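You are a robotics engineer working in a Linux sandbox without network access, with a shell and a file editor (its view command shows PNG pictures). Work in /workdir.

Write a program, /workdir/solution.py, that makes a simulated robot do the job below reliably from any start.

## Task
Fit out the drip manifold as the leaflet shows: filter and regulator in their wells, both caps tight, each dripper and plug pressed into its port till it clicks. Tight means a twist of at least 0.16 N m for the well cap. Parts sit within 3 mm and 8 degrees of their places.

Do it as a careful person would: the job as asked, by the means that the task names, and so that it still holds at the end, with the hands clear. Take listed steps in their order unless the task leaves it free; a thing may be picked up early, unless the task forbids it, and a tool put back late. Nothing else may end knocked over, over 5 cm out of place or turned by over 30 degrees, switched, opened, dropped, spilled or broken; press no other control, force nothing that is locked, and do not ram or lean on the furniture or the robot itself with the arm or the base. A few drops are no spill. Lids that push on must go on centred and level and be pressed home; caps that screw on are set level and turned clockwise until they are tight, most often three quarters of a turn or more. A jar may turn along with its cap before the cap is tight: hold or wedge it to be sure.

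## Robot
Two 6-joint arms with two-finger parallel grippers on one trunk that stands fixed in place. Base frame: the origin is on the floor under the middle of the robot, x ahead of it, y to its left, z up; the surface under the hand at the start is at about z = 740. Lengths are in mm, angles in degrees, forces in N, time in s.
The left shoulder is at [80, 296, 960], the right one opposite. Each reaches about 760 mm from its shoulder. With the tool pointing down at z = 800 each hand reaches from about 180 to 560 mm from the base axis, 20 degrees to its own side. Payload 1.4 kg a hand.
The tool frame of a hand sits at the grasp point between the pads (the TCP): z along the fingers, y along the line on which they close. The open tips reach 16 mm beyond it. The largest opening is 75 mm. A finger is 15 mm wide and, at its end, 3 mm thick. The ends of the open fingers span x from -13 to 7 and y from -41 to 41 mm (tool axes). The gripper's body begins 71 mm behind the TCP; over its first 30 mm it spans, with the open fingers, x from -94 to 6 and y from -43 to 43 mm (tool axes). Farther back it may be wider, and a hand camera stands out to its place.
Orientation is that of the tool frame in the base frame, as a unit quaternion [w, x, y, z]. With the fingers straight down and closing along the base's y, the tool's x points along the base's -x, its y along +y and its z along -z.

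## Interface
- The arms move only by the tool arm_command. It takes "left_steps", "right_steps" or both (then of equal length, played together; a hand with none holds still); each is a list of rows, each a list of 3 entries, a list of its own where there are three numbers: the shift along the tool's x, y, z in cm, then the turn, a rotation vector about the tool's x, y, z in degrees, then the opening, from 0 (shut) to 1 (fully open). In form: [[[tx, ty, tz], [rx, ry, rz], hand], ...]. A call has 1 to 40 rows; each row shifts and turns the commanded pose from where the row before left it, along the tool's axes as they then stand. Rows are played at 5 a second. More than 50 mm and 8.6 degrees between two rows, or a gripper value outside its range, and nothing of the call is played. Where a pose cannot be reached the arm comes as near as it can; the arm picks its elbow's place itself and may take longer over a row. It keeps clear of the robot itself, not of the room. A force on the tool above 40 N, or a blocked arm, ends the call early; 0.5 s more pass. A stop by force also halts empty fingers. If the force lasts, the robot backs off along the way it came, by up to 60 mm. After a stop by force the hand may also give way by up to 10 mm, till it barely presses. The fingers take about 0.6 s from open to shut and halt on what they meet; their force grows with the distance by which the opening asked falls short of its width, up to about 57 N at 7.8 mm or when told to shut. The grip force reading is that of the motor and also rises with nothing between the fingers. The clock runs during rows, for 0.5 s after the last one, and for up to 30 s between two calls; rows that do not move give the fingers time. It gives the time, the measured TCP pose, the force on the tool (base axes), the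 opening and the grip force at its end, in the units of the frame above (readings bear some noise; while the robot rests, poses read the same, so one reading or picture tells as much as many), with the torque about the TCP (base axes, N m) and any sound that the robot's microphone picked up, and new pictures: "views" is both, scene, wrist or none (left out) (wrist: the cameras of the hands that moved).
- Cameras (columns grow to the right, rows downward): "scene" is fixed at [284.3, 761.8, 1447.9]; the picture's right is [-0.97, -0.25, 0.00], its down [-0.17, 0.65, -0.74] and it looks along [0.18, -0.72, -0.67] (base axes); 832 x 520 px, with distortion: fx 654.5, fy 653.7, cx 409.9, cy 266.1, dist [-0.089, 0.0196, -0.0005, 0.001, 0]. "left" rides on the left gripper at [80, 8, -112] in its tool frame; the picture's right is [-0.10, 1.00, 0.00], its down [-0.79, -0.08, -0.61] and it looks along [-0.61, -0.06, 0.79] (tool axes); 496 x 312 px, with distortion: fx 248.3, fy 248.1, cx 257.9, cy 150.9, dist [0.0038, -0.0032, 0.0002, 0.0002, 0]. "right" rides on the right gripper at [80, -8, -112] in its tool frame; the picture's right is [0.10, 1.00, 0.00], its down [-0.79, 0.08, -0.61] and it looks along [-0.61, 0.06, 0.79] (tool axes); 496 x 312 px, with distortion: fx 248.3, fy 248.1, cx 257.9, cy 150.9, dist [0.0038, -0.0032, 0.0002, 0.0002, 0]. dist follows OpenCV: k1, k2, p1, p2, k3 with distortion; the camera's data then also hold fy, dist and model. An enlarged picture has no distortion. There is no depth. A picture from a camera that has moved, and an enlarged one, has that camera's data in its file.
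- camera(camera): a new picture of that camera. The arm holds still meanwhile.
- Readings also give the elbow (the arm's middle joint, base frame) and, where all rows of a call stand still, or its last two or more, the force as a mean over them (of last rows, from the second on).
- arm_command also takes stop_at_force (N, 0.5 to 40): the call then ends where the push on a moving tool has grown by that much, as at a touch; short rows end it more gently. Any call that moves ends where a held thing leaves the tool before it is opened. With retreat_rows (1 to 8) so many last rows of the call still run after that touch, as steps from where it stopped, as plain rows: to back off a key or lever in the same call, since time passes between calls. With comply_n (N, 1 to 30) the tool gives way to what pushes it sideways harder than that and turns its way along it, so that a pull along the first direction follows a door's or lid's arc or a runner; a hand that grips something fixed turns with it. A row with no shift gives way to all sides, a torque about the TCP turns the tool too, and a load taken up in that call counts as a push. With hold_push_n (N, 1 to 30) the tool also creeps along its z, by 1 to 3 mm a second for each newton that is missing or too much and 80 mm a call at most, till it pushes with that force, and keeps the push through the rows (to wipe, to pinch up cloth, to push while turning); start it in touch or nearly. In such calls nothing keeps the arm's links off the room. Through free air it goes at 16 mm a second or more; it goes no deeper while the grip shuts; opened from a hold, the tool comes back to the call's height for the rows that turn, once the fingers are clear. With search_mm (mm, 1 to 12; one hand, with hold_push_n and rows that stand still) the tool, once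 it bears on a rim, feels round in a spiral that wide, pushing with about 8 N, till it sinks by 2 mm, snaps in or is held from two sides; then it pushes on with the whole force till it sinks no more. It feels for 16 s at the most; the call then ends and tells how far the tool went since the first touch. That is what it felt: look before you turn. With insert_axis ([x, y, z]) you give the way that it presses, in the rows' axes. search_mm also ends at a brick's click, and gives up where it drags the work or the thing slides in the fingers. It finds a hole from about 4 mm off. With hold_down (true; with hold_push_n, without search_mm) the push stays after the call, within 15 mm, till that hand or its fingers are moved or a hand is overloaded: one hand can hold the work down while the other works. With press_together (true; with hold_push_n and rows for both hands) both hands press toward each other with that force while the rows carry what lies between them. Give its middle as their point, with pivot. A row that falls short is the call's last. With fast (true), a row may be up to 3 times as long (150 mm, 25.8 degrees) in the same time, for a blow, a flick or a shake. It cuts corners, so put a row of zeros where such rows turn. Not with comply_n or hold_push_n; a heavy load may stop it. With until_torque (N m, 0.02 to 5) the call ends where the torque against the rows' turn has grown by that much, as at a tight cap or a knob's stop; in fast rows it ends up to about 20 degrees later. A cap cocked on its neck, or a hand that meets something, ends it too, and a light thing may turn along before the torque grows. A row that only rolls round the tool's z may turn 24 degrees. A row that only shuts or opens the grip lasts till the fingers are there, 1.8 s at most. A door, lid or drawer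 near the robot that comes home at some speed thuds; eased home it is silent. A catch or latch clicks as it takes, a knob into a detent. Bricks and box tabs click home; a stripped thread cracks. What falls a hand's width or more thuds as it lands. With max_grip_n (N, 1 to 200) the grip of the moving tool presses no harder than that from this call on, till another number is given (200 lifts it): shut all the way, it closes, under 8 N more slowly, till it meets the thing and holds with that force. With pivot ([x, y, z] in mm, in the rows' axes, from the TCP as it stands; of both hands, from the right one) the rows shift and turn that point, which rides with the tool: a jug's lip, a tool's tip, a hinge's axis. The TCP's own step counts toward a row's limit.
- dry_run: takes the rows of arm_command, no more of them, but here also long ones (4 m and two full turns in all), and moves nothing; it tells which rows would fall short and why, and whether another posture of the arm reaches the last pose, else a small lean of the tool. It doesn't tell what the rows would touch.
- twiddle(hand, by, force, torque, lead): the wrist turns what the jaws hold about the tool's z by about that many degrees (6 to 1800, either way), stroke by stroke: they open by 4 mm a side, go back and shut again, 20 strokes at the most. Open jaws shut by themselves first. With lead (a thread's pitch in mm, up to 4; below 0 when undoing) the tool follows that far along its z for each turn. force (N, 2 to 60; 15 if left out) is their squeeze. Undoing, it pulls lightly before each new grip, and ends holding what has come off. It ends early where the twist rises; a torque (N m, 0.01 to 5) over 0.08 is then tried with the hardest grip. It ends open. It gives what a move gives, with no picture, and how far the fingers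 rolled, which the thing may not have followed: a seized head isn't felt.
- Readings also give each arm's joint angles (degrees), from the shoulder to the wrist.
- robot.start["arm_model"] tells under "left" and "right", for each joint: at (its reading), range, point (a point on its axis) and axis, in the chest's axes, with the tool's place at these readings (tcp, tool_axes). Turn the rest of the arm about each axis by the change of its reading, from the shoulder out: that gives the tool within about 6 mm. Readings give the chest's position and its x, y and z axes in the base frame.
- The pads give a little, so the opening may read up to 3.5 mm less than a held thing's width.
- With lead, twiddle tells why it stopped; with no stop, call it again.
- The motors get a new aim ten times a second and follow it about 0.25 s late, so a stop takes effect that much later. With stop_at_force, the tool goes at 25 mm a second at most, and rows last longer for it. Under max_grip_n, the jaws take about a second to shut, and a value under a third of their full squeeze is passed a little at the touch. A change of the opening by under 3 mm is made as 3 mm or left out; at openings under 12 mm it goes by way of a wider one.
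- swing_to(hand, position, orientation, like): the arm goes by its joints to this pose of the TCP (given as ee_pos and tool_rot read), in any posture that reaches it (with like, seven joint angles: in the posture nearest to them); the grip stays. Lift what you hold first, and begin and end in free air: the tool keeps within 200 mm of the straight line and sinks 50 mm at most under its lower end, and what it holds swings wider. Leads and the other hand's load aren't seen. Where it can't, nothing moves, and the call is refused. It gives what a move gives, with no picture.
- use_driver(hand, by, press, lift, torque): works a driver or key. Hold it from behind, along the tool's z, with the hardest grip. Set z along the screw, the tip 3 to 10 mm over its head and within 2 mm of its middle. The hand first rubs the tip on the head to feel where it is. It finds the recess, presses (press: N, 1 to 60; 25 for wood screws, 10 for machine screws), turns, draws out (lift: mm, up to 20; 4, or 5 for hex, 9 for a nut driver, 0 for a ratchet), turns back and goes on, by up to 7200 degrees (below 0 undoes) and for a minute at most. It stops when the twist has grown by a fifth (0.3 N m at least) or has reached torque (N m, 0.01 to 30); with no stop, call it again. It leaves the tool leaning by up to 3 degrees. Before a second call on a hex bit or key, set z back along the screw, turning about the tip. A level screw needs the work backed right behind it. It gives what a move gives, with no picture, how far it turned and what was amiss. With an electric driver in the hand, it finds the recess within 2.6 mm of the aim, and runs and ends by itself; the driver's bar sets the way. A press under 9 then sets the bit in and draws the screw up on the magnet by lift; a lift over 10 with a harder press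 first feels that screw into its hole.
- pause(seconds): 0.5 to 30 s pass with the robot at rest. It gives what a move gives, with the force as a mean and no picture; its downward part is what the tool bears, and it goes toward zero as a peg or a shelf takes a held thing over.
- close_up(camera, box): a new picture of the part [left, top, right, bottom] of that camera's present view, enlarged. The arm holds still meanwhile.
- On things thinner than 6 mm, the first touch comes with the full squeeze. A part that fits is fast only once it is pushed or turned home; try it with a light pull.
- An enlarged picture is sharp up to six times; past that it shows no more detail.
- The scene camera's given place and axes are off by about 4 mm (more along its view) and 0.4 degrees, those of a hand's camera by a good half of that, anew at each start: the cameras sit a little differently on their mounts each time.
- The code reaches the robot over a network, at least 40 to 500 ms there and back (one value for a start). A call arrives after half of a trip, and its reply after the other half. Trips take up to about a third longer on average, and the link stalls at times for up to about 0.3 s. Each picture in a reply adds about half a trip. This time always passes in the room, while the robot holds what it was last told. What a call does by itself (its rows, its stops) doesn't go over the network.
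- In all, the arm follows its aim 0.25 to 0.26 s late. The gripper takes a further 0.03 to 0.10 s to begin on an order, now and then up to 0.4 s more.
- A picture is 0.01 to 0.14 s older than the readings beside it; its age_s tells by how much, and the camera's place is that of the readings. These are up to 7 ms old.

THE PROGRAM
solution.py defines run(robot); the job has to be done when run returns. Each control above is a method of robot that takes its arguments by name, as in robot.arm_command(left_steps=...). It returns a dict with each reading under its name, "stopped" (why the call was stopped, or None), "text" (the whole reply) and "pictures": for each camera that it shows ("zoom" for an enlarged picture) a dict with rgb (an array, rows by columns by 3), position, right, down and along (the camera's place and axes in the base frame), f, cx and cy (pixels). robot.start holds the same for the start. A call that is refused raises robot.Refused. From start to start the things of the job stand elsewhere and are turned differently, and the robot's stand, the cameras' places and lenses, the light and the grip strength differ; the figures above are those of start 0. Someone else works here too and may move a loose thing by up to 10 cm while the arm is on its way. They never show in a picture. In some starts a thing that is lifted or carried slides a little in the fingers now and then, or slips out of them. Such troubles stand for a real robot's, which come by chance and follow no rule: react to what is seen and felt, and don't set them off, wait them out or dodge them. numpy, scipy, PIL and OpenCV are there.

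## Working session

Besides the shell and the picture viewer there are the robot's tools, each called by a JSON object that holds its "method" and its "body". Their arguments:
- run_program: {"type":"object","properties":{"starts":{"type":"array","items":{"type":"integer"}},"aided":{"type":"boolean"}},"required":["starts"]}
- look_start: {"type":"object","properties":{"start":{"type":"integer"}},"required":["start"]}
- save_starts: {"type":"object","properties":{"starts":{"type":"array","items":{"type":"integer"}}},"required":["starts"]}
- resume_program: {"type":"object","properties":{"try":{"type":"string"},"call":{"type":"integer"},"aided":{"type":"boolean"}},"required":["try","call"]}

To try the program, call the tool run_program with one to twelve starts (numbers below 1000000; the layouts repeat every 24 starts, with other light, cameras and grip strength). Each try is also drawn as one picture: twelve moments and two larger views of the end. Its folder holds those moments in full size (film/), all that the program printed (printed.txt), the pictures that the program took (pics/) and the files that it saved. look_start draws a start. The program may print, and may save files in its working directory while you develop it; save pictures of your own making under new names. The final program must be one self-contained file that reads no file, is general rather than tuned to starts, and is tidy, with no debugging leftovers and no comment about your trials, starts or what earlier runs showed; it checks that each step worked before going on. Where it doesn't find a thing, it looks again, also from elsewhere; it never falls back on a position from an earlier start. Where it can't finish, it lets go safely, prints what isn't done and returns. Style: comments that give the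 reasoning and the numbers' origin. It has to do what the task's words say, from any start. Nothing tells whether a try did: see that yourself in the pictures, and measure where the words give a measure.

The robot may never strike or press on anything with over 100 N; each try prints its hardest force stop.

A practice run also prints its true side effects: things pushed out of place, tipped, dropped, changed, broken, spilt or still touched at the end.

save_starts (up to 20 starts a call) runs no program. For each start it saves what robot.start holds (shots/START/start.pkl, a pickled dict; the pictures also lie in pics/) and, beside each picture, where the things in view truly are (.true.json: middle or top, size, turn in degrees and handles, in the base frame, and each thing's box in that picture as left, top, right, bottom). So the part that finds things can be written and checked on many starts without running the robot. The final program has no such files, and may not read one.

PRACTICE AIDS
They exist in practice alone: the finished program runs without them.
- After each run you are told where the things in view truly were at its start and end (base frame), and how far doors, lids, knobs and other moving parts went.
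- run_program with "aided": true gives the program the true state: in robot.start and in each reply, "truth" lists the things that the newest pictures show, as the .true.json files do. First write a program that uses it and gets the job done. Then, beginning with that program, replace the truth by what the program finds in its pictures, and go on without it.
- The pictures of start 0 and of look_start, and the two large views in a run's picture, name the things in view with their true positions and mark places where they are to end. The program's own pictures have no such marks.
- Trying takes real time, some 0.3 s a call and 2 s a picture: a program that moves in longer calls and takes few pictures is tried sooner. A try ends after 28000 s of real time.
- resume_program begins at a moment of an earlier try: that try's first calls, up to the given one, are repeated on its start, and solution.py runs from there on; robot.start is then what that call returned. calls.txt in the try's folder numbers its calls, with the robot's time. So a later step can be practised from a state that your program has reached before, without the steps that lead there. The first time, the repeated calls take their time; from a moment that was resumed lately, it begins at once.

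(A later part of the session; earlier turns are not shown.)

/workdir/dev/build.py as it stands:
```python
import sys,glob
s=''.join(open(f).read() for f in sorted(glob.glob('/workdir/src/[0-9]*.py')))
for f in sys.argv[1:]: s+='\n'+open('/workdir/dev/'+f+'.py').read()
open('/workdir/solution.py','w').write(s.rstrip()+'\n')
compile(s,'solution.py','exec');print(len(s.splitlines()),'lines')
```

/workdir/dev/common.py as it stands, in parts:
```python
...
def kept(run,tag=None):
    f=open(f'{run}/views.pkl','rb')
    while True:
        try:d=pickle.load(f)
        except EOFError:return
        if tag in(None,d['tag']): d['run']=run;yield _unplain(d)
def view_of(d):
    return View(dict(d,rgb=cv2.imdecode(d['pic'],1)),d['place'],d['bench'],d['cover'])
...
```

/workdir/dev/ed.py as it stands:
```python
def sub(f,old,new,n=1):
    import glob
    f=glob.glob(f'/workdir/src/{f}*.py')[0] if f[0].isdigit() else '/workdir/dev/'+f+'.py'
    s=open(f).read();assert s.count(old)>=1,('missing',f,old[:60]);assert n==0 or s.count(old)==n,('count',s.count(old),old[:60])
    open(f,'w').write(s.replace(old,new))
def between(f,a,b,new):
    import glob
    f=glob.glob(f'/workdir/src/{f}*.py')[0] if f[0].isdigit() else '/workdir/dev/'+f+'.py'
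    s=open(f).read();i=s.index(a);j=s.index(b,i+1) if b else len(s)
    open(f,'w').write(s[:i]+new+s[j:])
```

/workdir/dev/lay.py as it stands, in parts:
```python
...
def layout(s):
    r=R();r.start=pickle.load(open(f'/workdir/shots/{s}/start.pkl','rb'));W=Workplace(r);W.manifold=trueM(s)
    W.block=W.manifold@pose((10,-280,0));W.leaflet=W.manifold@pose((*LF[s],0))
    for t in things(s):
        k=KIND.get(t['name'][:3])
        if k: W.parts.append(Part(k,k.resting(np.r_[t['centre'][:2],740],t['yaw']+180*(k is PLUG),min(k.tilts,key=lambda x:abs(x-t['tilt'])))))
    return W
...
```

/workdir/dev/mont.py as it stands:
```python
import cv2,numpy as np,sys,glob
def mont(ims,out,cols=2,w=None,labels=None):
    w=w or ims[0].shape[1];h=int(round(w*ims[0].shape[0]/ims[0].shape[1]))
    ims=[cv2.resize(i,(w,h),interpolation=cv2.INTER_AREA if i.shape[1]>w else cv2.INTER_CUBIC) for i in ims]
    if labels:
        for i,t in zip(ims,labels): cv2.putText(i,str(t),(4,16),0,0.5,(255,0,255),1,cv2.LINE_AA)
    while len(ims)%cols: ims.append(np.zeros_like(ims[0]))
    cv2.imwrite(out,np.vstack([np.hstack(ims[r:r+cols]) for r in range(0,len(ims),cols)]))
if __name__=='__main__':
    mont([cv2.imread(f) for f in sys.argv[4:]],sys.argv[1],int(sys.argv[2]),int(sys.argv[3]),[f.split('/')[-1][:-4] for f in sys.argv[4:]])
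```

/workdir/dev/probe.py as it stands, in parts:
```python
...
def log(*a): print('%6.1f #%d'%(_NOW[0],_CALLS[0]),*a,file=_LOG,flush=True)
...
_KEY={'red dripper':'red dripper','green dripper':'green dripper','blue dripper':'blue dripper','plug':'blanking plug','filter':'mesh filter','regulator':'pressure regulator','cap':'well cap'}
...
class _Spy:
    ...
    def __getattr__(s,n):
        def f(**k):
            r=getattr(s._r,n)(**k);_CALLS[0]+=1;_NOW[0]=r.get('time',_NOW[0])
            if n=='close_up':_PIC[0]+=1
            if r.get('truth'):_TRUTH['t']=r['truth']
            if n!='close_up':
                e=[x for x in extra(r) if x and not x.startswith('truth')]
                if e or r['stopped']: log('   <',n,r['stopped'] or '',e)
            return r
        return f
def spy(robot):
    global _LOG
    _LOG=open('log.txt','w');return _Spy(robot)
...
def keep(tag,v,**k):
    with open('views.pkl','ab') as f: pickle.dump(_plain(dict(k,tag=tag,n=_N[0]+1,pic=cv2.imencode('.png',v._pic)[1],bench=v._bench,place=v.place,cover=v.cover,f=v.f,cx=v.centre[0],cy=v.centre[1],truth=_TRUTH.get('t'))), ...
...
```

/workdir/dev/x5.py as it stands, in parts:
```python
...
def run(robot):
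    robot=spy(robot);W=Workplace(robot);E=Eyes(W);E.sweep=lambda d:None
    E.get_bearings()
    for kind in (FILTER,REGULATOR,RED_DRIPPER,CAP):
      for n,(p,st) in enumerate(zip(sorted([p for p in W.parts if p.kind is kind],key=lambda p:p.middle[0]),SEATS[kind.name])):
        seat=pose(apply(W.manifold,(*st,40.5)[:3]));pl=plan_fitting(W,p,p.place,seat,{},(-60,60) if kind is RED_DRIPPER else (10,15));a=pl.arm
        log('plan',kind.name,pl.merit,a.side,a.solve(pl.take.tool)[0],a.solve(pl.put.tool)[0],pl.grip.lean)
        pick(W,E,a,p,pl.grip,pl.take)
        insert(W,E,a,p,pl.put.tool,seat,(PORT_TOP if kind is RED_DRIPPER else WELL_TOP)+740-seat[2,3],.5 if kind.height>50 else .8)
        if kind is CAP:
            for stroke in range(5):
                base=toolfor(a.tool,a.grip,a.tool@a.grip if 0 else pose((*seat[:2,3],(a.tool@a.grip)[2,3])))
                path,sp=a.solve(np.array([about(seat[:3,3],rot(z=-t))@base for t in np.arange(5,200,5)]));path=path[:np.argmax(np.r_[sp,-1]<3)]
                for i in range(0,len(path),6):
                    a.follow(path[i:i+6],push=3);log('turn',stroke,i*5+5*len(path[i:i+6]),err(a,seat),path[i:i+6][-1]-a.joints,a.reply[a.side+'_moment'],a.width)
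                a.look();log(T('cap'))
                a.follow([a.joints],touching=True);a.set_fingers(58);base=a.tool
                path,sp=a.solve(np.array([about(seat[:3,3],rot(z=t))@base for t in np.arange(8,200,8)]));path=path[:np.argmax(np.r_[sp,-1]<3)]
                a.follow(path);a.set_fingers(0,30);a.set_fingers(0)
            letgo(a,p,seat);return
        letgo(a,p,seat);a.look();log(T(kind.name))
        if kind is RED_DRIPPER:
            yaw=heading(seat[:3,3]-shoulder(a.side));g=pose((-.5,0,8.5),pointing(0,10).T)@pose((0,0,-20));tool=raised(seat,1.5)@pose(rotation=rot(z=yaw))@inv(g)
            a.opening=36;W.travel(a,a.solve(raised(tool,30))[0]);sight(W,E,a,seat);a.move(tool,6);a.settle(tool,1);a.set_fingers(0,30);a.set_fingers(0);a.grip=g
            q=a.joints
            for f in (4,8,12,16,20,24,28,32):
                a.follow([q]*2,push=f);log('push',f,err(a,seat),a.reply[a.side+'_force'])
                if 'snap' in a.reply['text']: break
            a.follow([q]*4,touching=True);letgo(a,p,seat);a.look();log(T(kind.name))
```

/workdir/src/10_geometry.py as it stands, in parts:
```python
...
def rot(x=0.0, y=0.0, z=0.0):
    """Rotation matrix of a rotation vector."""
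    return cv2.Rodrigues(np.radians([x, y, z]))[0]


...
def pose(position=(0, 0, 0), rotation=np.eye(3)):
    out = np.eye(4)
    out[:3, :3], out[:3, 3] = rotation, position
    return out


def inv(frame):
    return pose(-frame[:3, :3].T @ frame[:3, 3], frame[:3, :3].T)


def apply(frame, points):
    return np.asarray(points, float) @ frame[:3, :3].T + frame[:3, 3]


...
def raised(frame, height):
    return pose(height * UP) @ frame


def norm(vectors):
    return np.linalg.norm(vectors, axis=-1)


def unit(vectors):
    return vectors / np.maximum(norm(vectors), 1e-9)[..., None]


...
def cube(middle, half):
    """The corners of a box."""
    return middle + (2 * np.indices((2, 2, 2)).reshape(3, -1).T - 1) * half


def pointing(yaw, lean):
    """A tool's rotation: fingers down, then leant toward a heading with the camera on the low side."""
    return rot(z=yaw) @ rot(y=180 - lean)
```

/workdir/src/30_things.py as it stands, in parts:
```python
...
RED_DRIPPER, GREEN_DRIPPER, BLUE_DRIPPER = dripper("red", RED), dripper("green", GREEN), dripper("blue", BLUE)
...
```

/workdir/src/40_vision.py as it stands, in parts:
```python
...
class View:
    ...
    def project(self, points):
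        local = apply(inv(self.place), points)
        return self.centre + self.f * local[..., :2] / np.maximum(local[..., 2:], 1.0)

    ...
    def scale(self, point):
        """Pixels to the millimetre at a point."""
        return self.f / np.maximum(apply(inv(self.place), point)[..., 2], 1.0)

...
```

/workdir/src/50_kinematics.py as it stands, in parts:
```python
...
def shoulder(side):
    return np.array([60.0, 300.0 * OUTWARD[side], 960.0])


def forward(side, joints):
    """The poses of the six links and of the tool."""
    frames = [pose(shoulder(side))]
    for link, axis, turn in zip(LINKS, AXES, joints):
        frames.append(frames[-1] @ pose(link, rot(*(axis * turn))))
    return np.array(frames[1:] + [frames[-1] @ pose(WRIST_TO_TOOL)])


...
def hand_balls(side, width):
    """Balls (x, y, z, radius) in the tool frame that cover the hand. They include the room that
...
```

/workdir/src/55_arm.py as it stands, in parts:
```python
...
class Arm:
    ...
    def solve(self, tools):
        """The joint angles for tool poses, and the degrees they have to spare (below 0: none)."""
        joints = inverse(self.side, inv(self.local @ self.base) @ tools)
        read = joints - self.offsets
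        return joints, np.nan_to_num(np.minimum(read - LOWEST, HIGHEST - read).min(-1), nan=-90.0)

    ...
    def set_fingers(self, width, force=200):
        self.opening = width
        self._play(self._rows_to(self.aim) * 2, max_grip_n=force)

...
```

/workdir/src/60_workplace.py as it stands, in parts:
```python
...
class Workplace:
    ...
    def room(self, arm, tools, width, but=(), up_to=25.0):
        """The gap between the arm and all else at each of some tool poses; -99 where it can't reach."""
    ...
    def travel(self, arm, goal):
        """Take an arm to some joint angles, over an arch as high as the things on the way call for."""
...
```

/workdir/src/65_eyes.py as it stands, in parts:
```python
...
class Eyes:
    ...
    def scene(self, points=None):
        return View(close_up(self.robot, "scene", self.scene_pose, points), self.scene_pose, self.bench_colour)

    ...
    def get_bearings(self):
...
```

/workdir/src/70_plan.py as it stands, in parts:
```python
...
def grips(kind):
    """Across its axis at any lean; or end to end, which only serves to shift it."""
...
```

View /workdir/v/a.jpg

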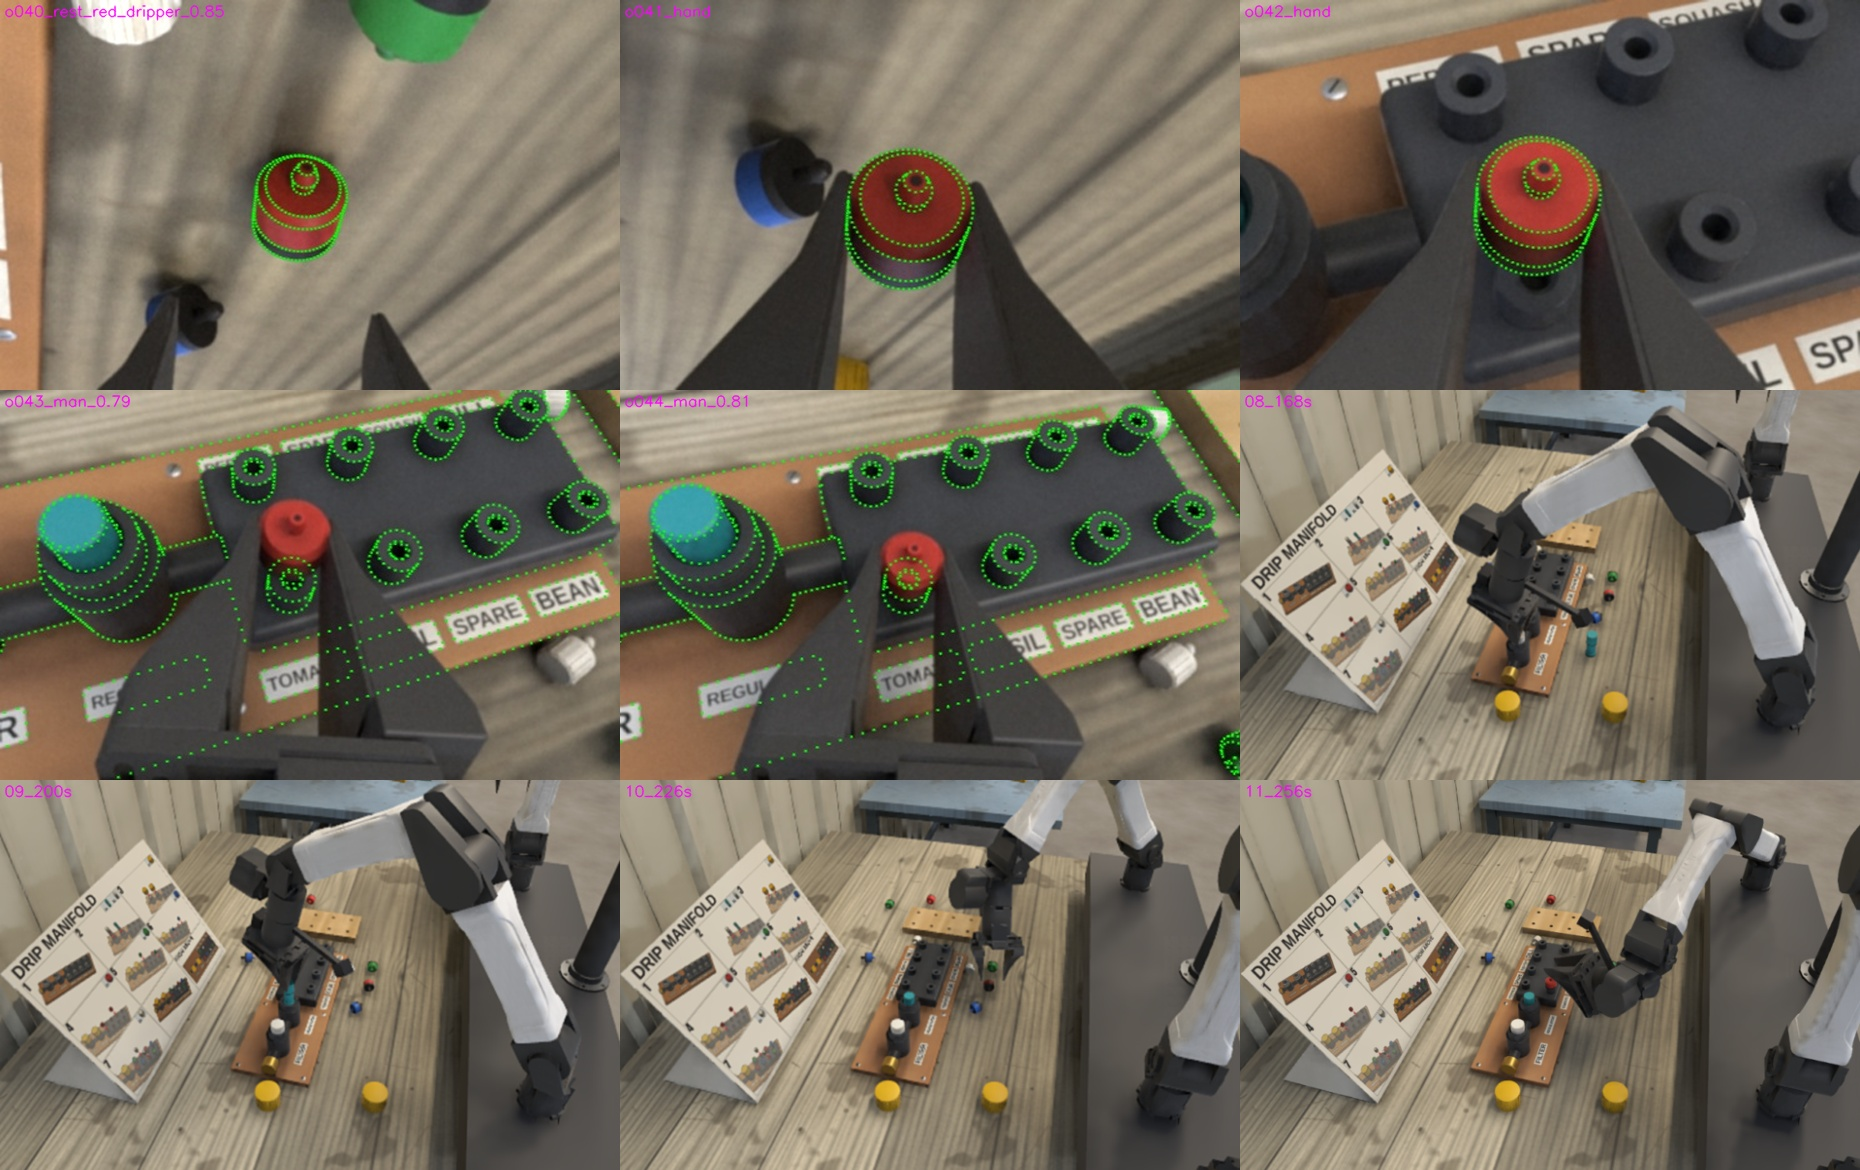

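```bash
cd /workdir/dev && export OMP_NUM_THREADS=1 && python - <<'E'
from lay import *
W=layout(0);a=W.arms[1]
T=forward('right',np.array([61.94,67.35,68.58,30.34,-59.19,-105.73]))[6]
g=[g for g in grips(RED_DRIPPER) if g.lean==-60][0]
T[:3,3]+=np.array([454,80,781.5])-(T@g.pose)[:3,3]
print(apply(inv(T),[361,77,751]), apply(T,[[-94,43,-71],[-94,-43,-71],[-94,0,-101]]))
print(W.room(a,np.array([T,raised(T,3)]),32))
E
cd ..; rm -f v/a.jpg; python - <<'E'
import cv2,numpy as np
ims=[]
for f,c in (('runs/015_start0/film/11_256s.png',(480,250)),('runs/014_start0/film/11_199s.png',(470,240)),('runs/015_start0/film/09_200s.png',(390,220))):
    im=cv2.imread(f);ims.append(cv2.resize((255*(cv2.getRectSubPix(im,(200,200),c)/255.)**.6).astype(np.uint8),(640,640),interpolation=cv2.INTER_CUBIC))
cv2.imwrite('v/a.jpg',np.hstack(ims))
E
```

```text
[-87.29  34.81 -44.24] [[333.25  78.41 758.48]
 [362.77 159.18 758.67]
 [323.55 127.7  773.5 ]]
[-17.68 -17.68]
```

View /workdir/v/a.jpg

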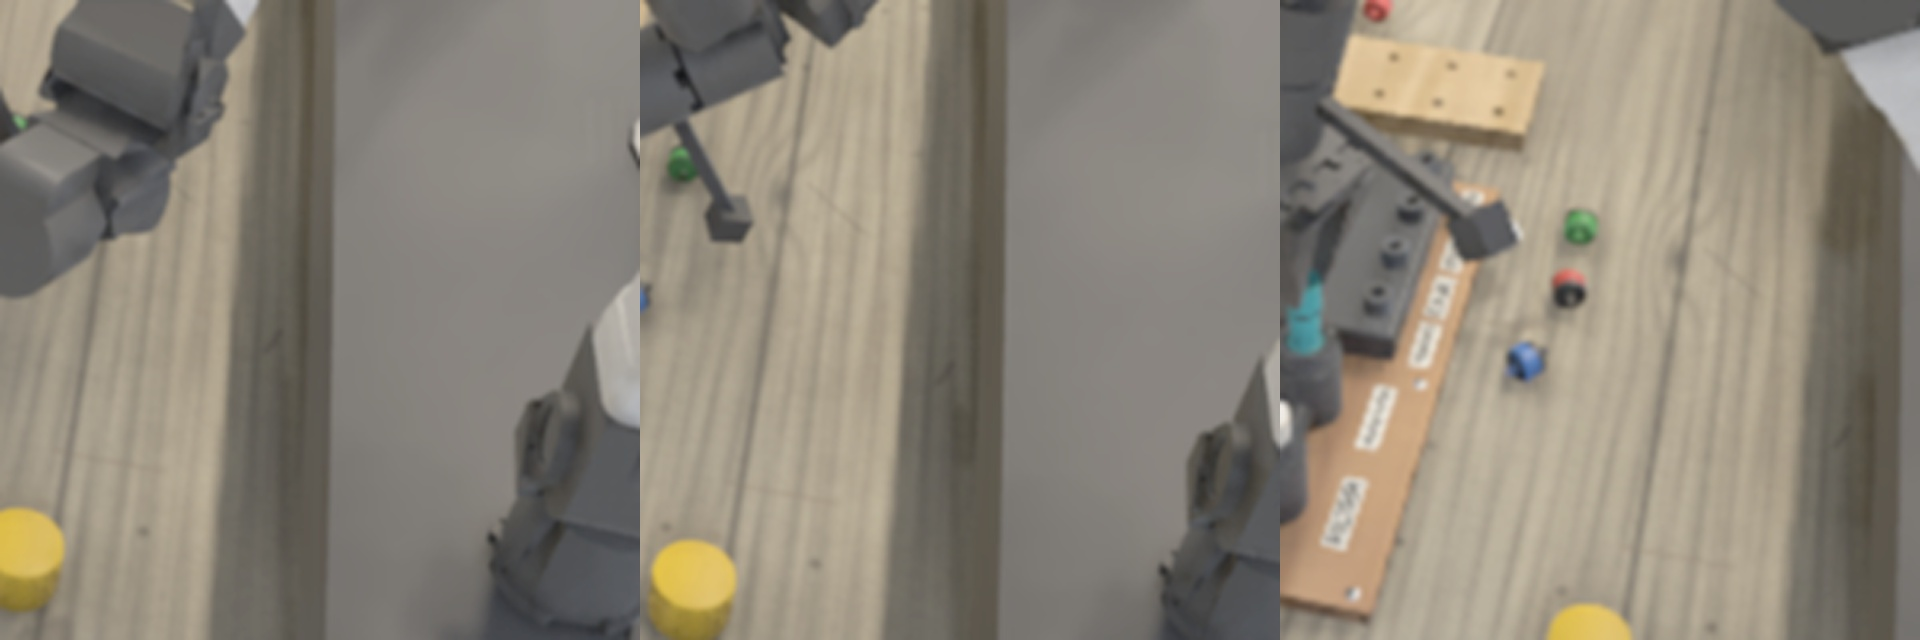

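```bash
cd /workdir/dev && export OMP_NUM_THREADS=1 && python - <<'E'
from ed import *
sub('probe',"            if r.get('truth'):_TRUTH['t']=r['truth']\n","""            if r.get('truth'):
                _TRUTH['t']=r['truth'];S=_TRUTH.setdefault('seen',{})
                for t in r['truth']:
                    key=(*t['centre'],t['yaw'],t['tilt']);L=S.setdefault(t['name'],[])
                    if key not in L:
                        if len(L)>=(2 if t['name'][:3] in 'red gre blu bla wel' else 1) and t['name']!=_TRUTH.get('busy'): log('   CHANGED',t['name'],key)
                        L.append(key)
""")
sub('x5',"    E.get_bearings()\n","""    E.get_bearings()
    a=W.arms[0];c=np.array([400,330,860.]);eye=unit(E.scene_pose[:3,3]-c)
    TT=np.array([pose(c,rot(z=y)@rot(x=s)@pointing(0,l)) for y in range(-180,180,5) for s in range(-60,61,5) for l in range(-60,61,10)]);TT=TT[a.solve(TT)[1]>3]
    for ax,w in ((1,22),(0,22),(0,44)):
        best=TT[np.argsort(-abs(TT[:,:3,ax]@eye))[:60]];t=best[W.room(a,best,w)>20][0];a.opening=w;W.travel(a,a.solve(t)[0]);a.set_fingers(w)
        v=E.scene(cube(apply(a.tool,[-10,0,-70]),70));keep('hand',v,tool=a.tool,w=a.width)
""")
sub('x5',"        log('plan'","        _TRUTH['busy']=_KEY[kind.name];log('plan'")
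sub('x5',"            yaw=heading","            a=min(W.arms,key=lambda a:norm(seat[:3,3]-shoulder(a.side)));yaw=heading")
E
python build.py x0 probe x5lib x5
```

```text
1460 lines
```

{"method": "run_program", "body": {"starts": [0], "aided": true}}

```text
start 0: the program crashed; ended at 156 s after 79 calls; force stops 0; side effects: manifold filter is still touched; picture: runs/016_start0/film.png
truly, at the start (base frame, mm): mesh filter middle [575.0, 145.0, 767.0], turned -97.0 degrees; pressure regulator middle [356.0, 163.0, 767.0], turned 32.0 degrees; well cap middle [468.0, 322.0, 756.0], turned -89.0 degrees; well cap middle [294.0, 281.0, 756.0], turned -178.0 degrees; red dripper middle [347.0, 9.0, 751.0], turned -76.0 degrees; blue dripper middle [361.0, 77.0, 751.0], turned 53.0 degrees; blanking plug middle [398.0, -41.0, 749.0], turned -164.0 degrees; green dripper middle [349.0, -55.0, 751.0], turned 92.0 degrees; green dripper middle [640.0, -232.0, 751.0], turned 83.0 degrees; blanking plug middle [534.0, -101.0, 749.0], turned 73.0 degrees; red dripper middle [543.0, -279.0, 751.0], turned 90.0 degrees; blue dripper middle [623.0, -17.0, 751.0], turned -165.0 degrees; dripper block middle [490.0, -180.0, 749.0], turned -90.0 degrees
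truly, at the end (base frame, mm): mesh filter middle [575.0, 145.0, 767.0], turned -97.0 degrees; pressure regulator middle [356.0, 163.0, 767.0], turned 32.0 degrees; well cap middle [468.0, 322.0, 756.0], turned -89.0 degrees; well cap middle [294.0, 281.0, 756.0], turned -178.0 degrees; red dripper middle [347.0, 9.0, 751.0], turned -76.0 degrees; blue dripper middle [361.0, 77.0, 751.0], turned 53.0 degrees; blanking plug middle [398.0, -41.0, 749.0], turned -164.0 degrees; green dripper middle [349.0, -55.0, 751.0], turned 92.0 degrees; green dripper middle [640.0, -232.0, 751.0], turned 83.0 degrees; blanking plug middle [534.0, -101.0, 749.0], turned 73.0 degrees; red dripper middle [543.0, -279.0, 751.0], turned 90.0 degrees; blue dripper middle [623.0, -17.0, 751.0], turned -165.0 degrees; leaflet middle [778.0, 176.0, 873.0], turned -90.0 degrees; dripper block middle [490.0, -180.0, 749.0], turned -90.0 degrees
Traceback (most recent call last):
  File "solution.py", line 1439, in run
    pick(W,E,a,p,pl.grip,pl.take)
    ~~~~^^^^^^^^^^^^^^^^^^^^^^^^^
  File "solution.py", line 1395, in pick
    a.move(raised(a.tool,HOVER),10);inhand(a,grip.pose)
    ~~~~~~^^^^^^^^^^^^^^^^^^^^^^^^^
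  File "solution.py", line 907, in move
    self.follow(self.straight(goal, step), **options)
                ~~~~~~~~~~~~~^^^^^^^^^^^^
  File "solution.py", line 903, in straight
    raise Setback(f"the {self.side} arm can't reach there")
<run_path>.Setback: the left arm can't reach there
```

```bash
cd /workdir && sed -n '/plan red/,$p' runs/016_start0/log.txt | grep -vE "sight|inhand|settled" | sed 's/  */ /g' | cut -c1-150; cd dev; cat > t6.py <<'E'
from common import *
ims=[]
for d in kept('/workdir/runs/016_start0','hand'):
    v=view_of(d);im=(255*np.clip(v.rgb[:,:,::-1]*.6,0,1)**.5).astype(np.uint8).copy();B=hand_balls('left',d['w']);X=apply(d['tool'],B[:,:3])
    m=np.zeros(im.shape[:2],np.uint8)
    for u,r in zip(v.project(X),v.scale(X)*B[:,3]): cv2.circle(m,tuple(u.astype(int)),max(1,int(r)),255,-1)
    im[cv2.Canny(m,50,100)>0]=(0,255,0);ims.append(im[:,110:-110]);print(unit(apply(inv(d['tool']),v.eye)))
cv2.imwrite('/workdir/v/a.jpg',np.hstack(ims))
E
rm -f ../v/a.jpg; python t6.py
```

```text
[0.01 1.   0.04]
[ 1.    0.02 -0.  ]
[ 1.    0.01 -0.01]
```

View /workdir/v/a.jpg

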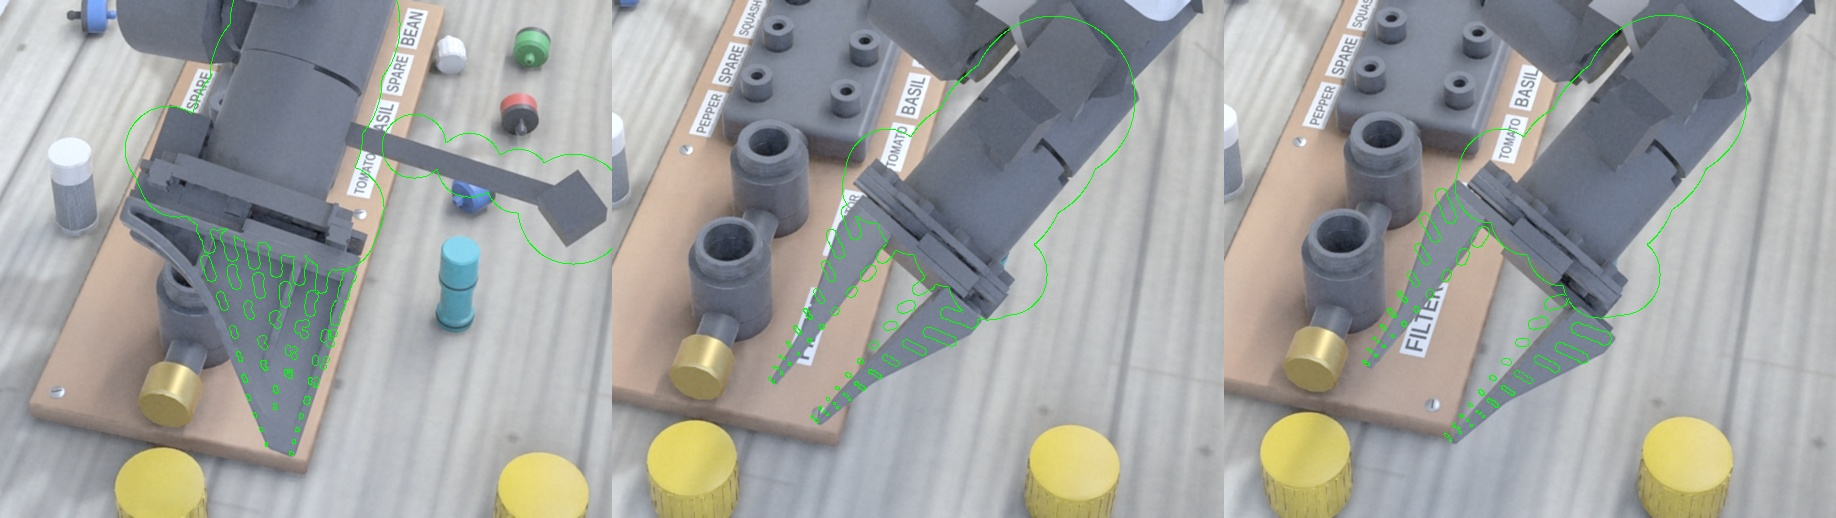

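```bash
cd /workdir/dev; cat > t6.py <<'E'
from common import *
ims=[]
for d,pl in zip(kept('/workdir/runs/016_start0','hand'),(0,1,1)):
    v=view_of(d);im=(255*np.clip(v.rgb[:,:,::-1]*.6,0,1)**.5).astype(np.uint8).copy()
    a,z=np.meshgrid(np.arange(-110,110,.2) if pl==0 else np.arange(-70,70,.2),np.arange(-150,25,.2))
    X=np.stack([a,0*a+20,z] if pl==0 else [0*a+4,a,z],-1);o=cv2.remap(im,v.project(apply(d['tool'],X)).astype(np.float32),None,cv2.INTER_CUBIC)
    for g in range(-140,120,10):
        u=int((g-a[0,0])*5);w=int((g+150)*5)
        if 0<=u<o.shape[1]: o[::3,u]=(0,0,255);cv2.putText(o,str(g),(u-12,12),0,.35,(0,0,0))
        if w<o.shape[0]: o[w,::3]=(0,0,255);cv2.putText(o,str(g),(0,w),0,.35,(0,0,0))
    ims.append(o)
cv2.imwrite('/workdir/v/a.jpg',np.hstack(ims[:2]))
E
rm -f ../v/a.jpg; python t6.py
```

```text
(no output)
```

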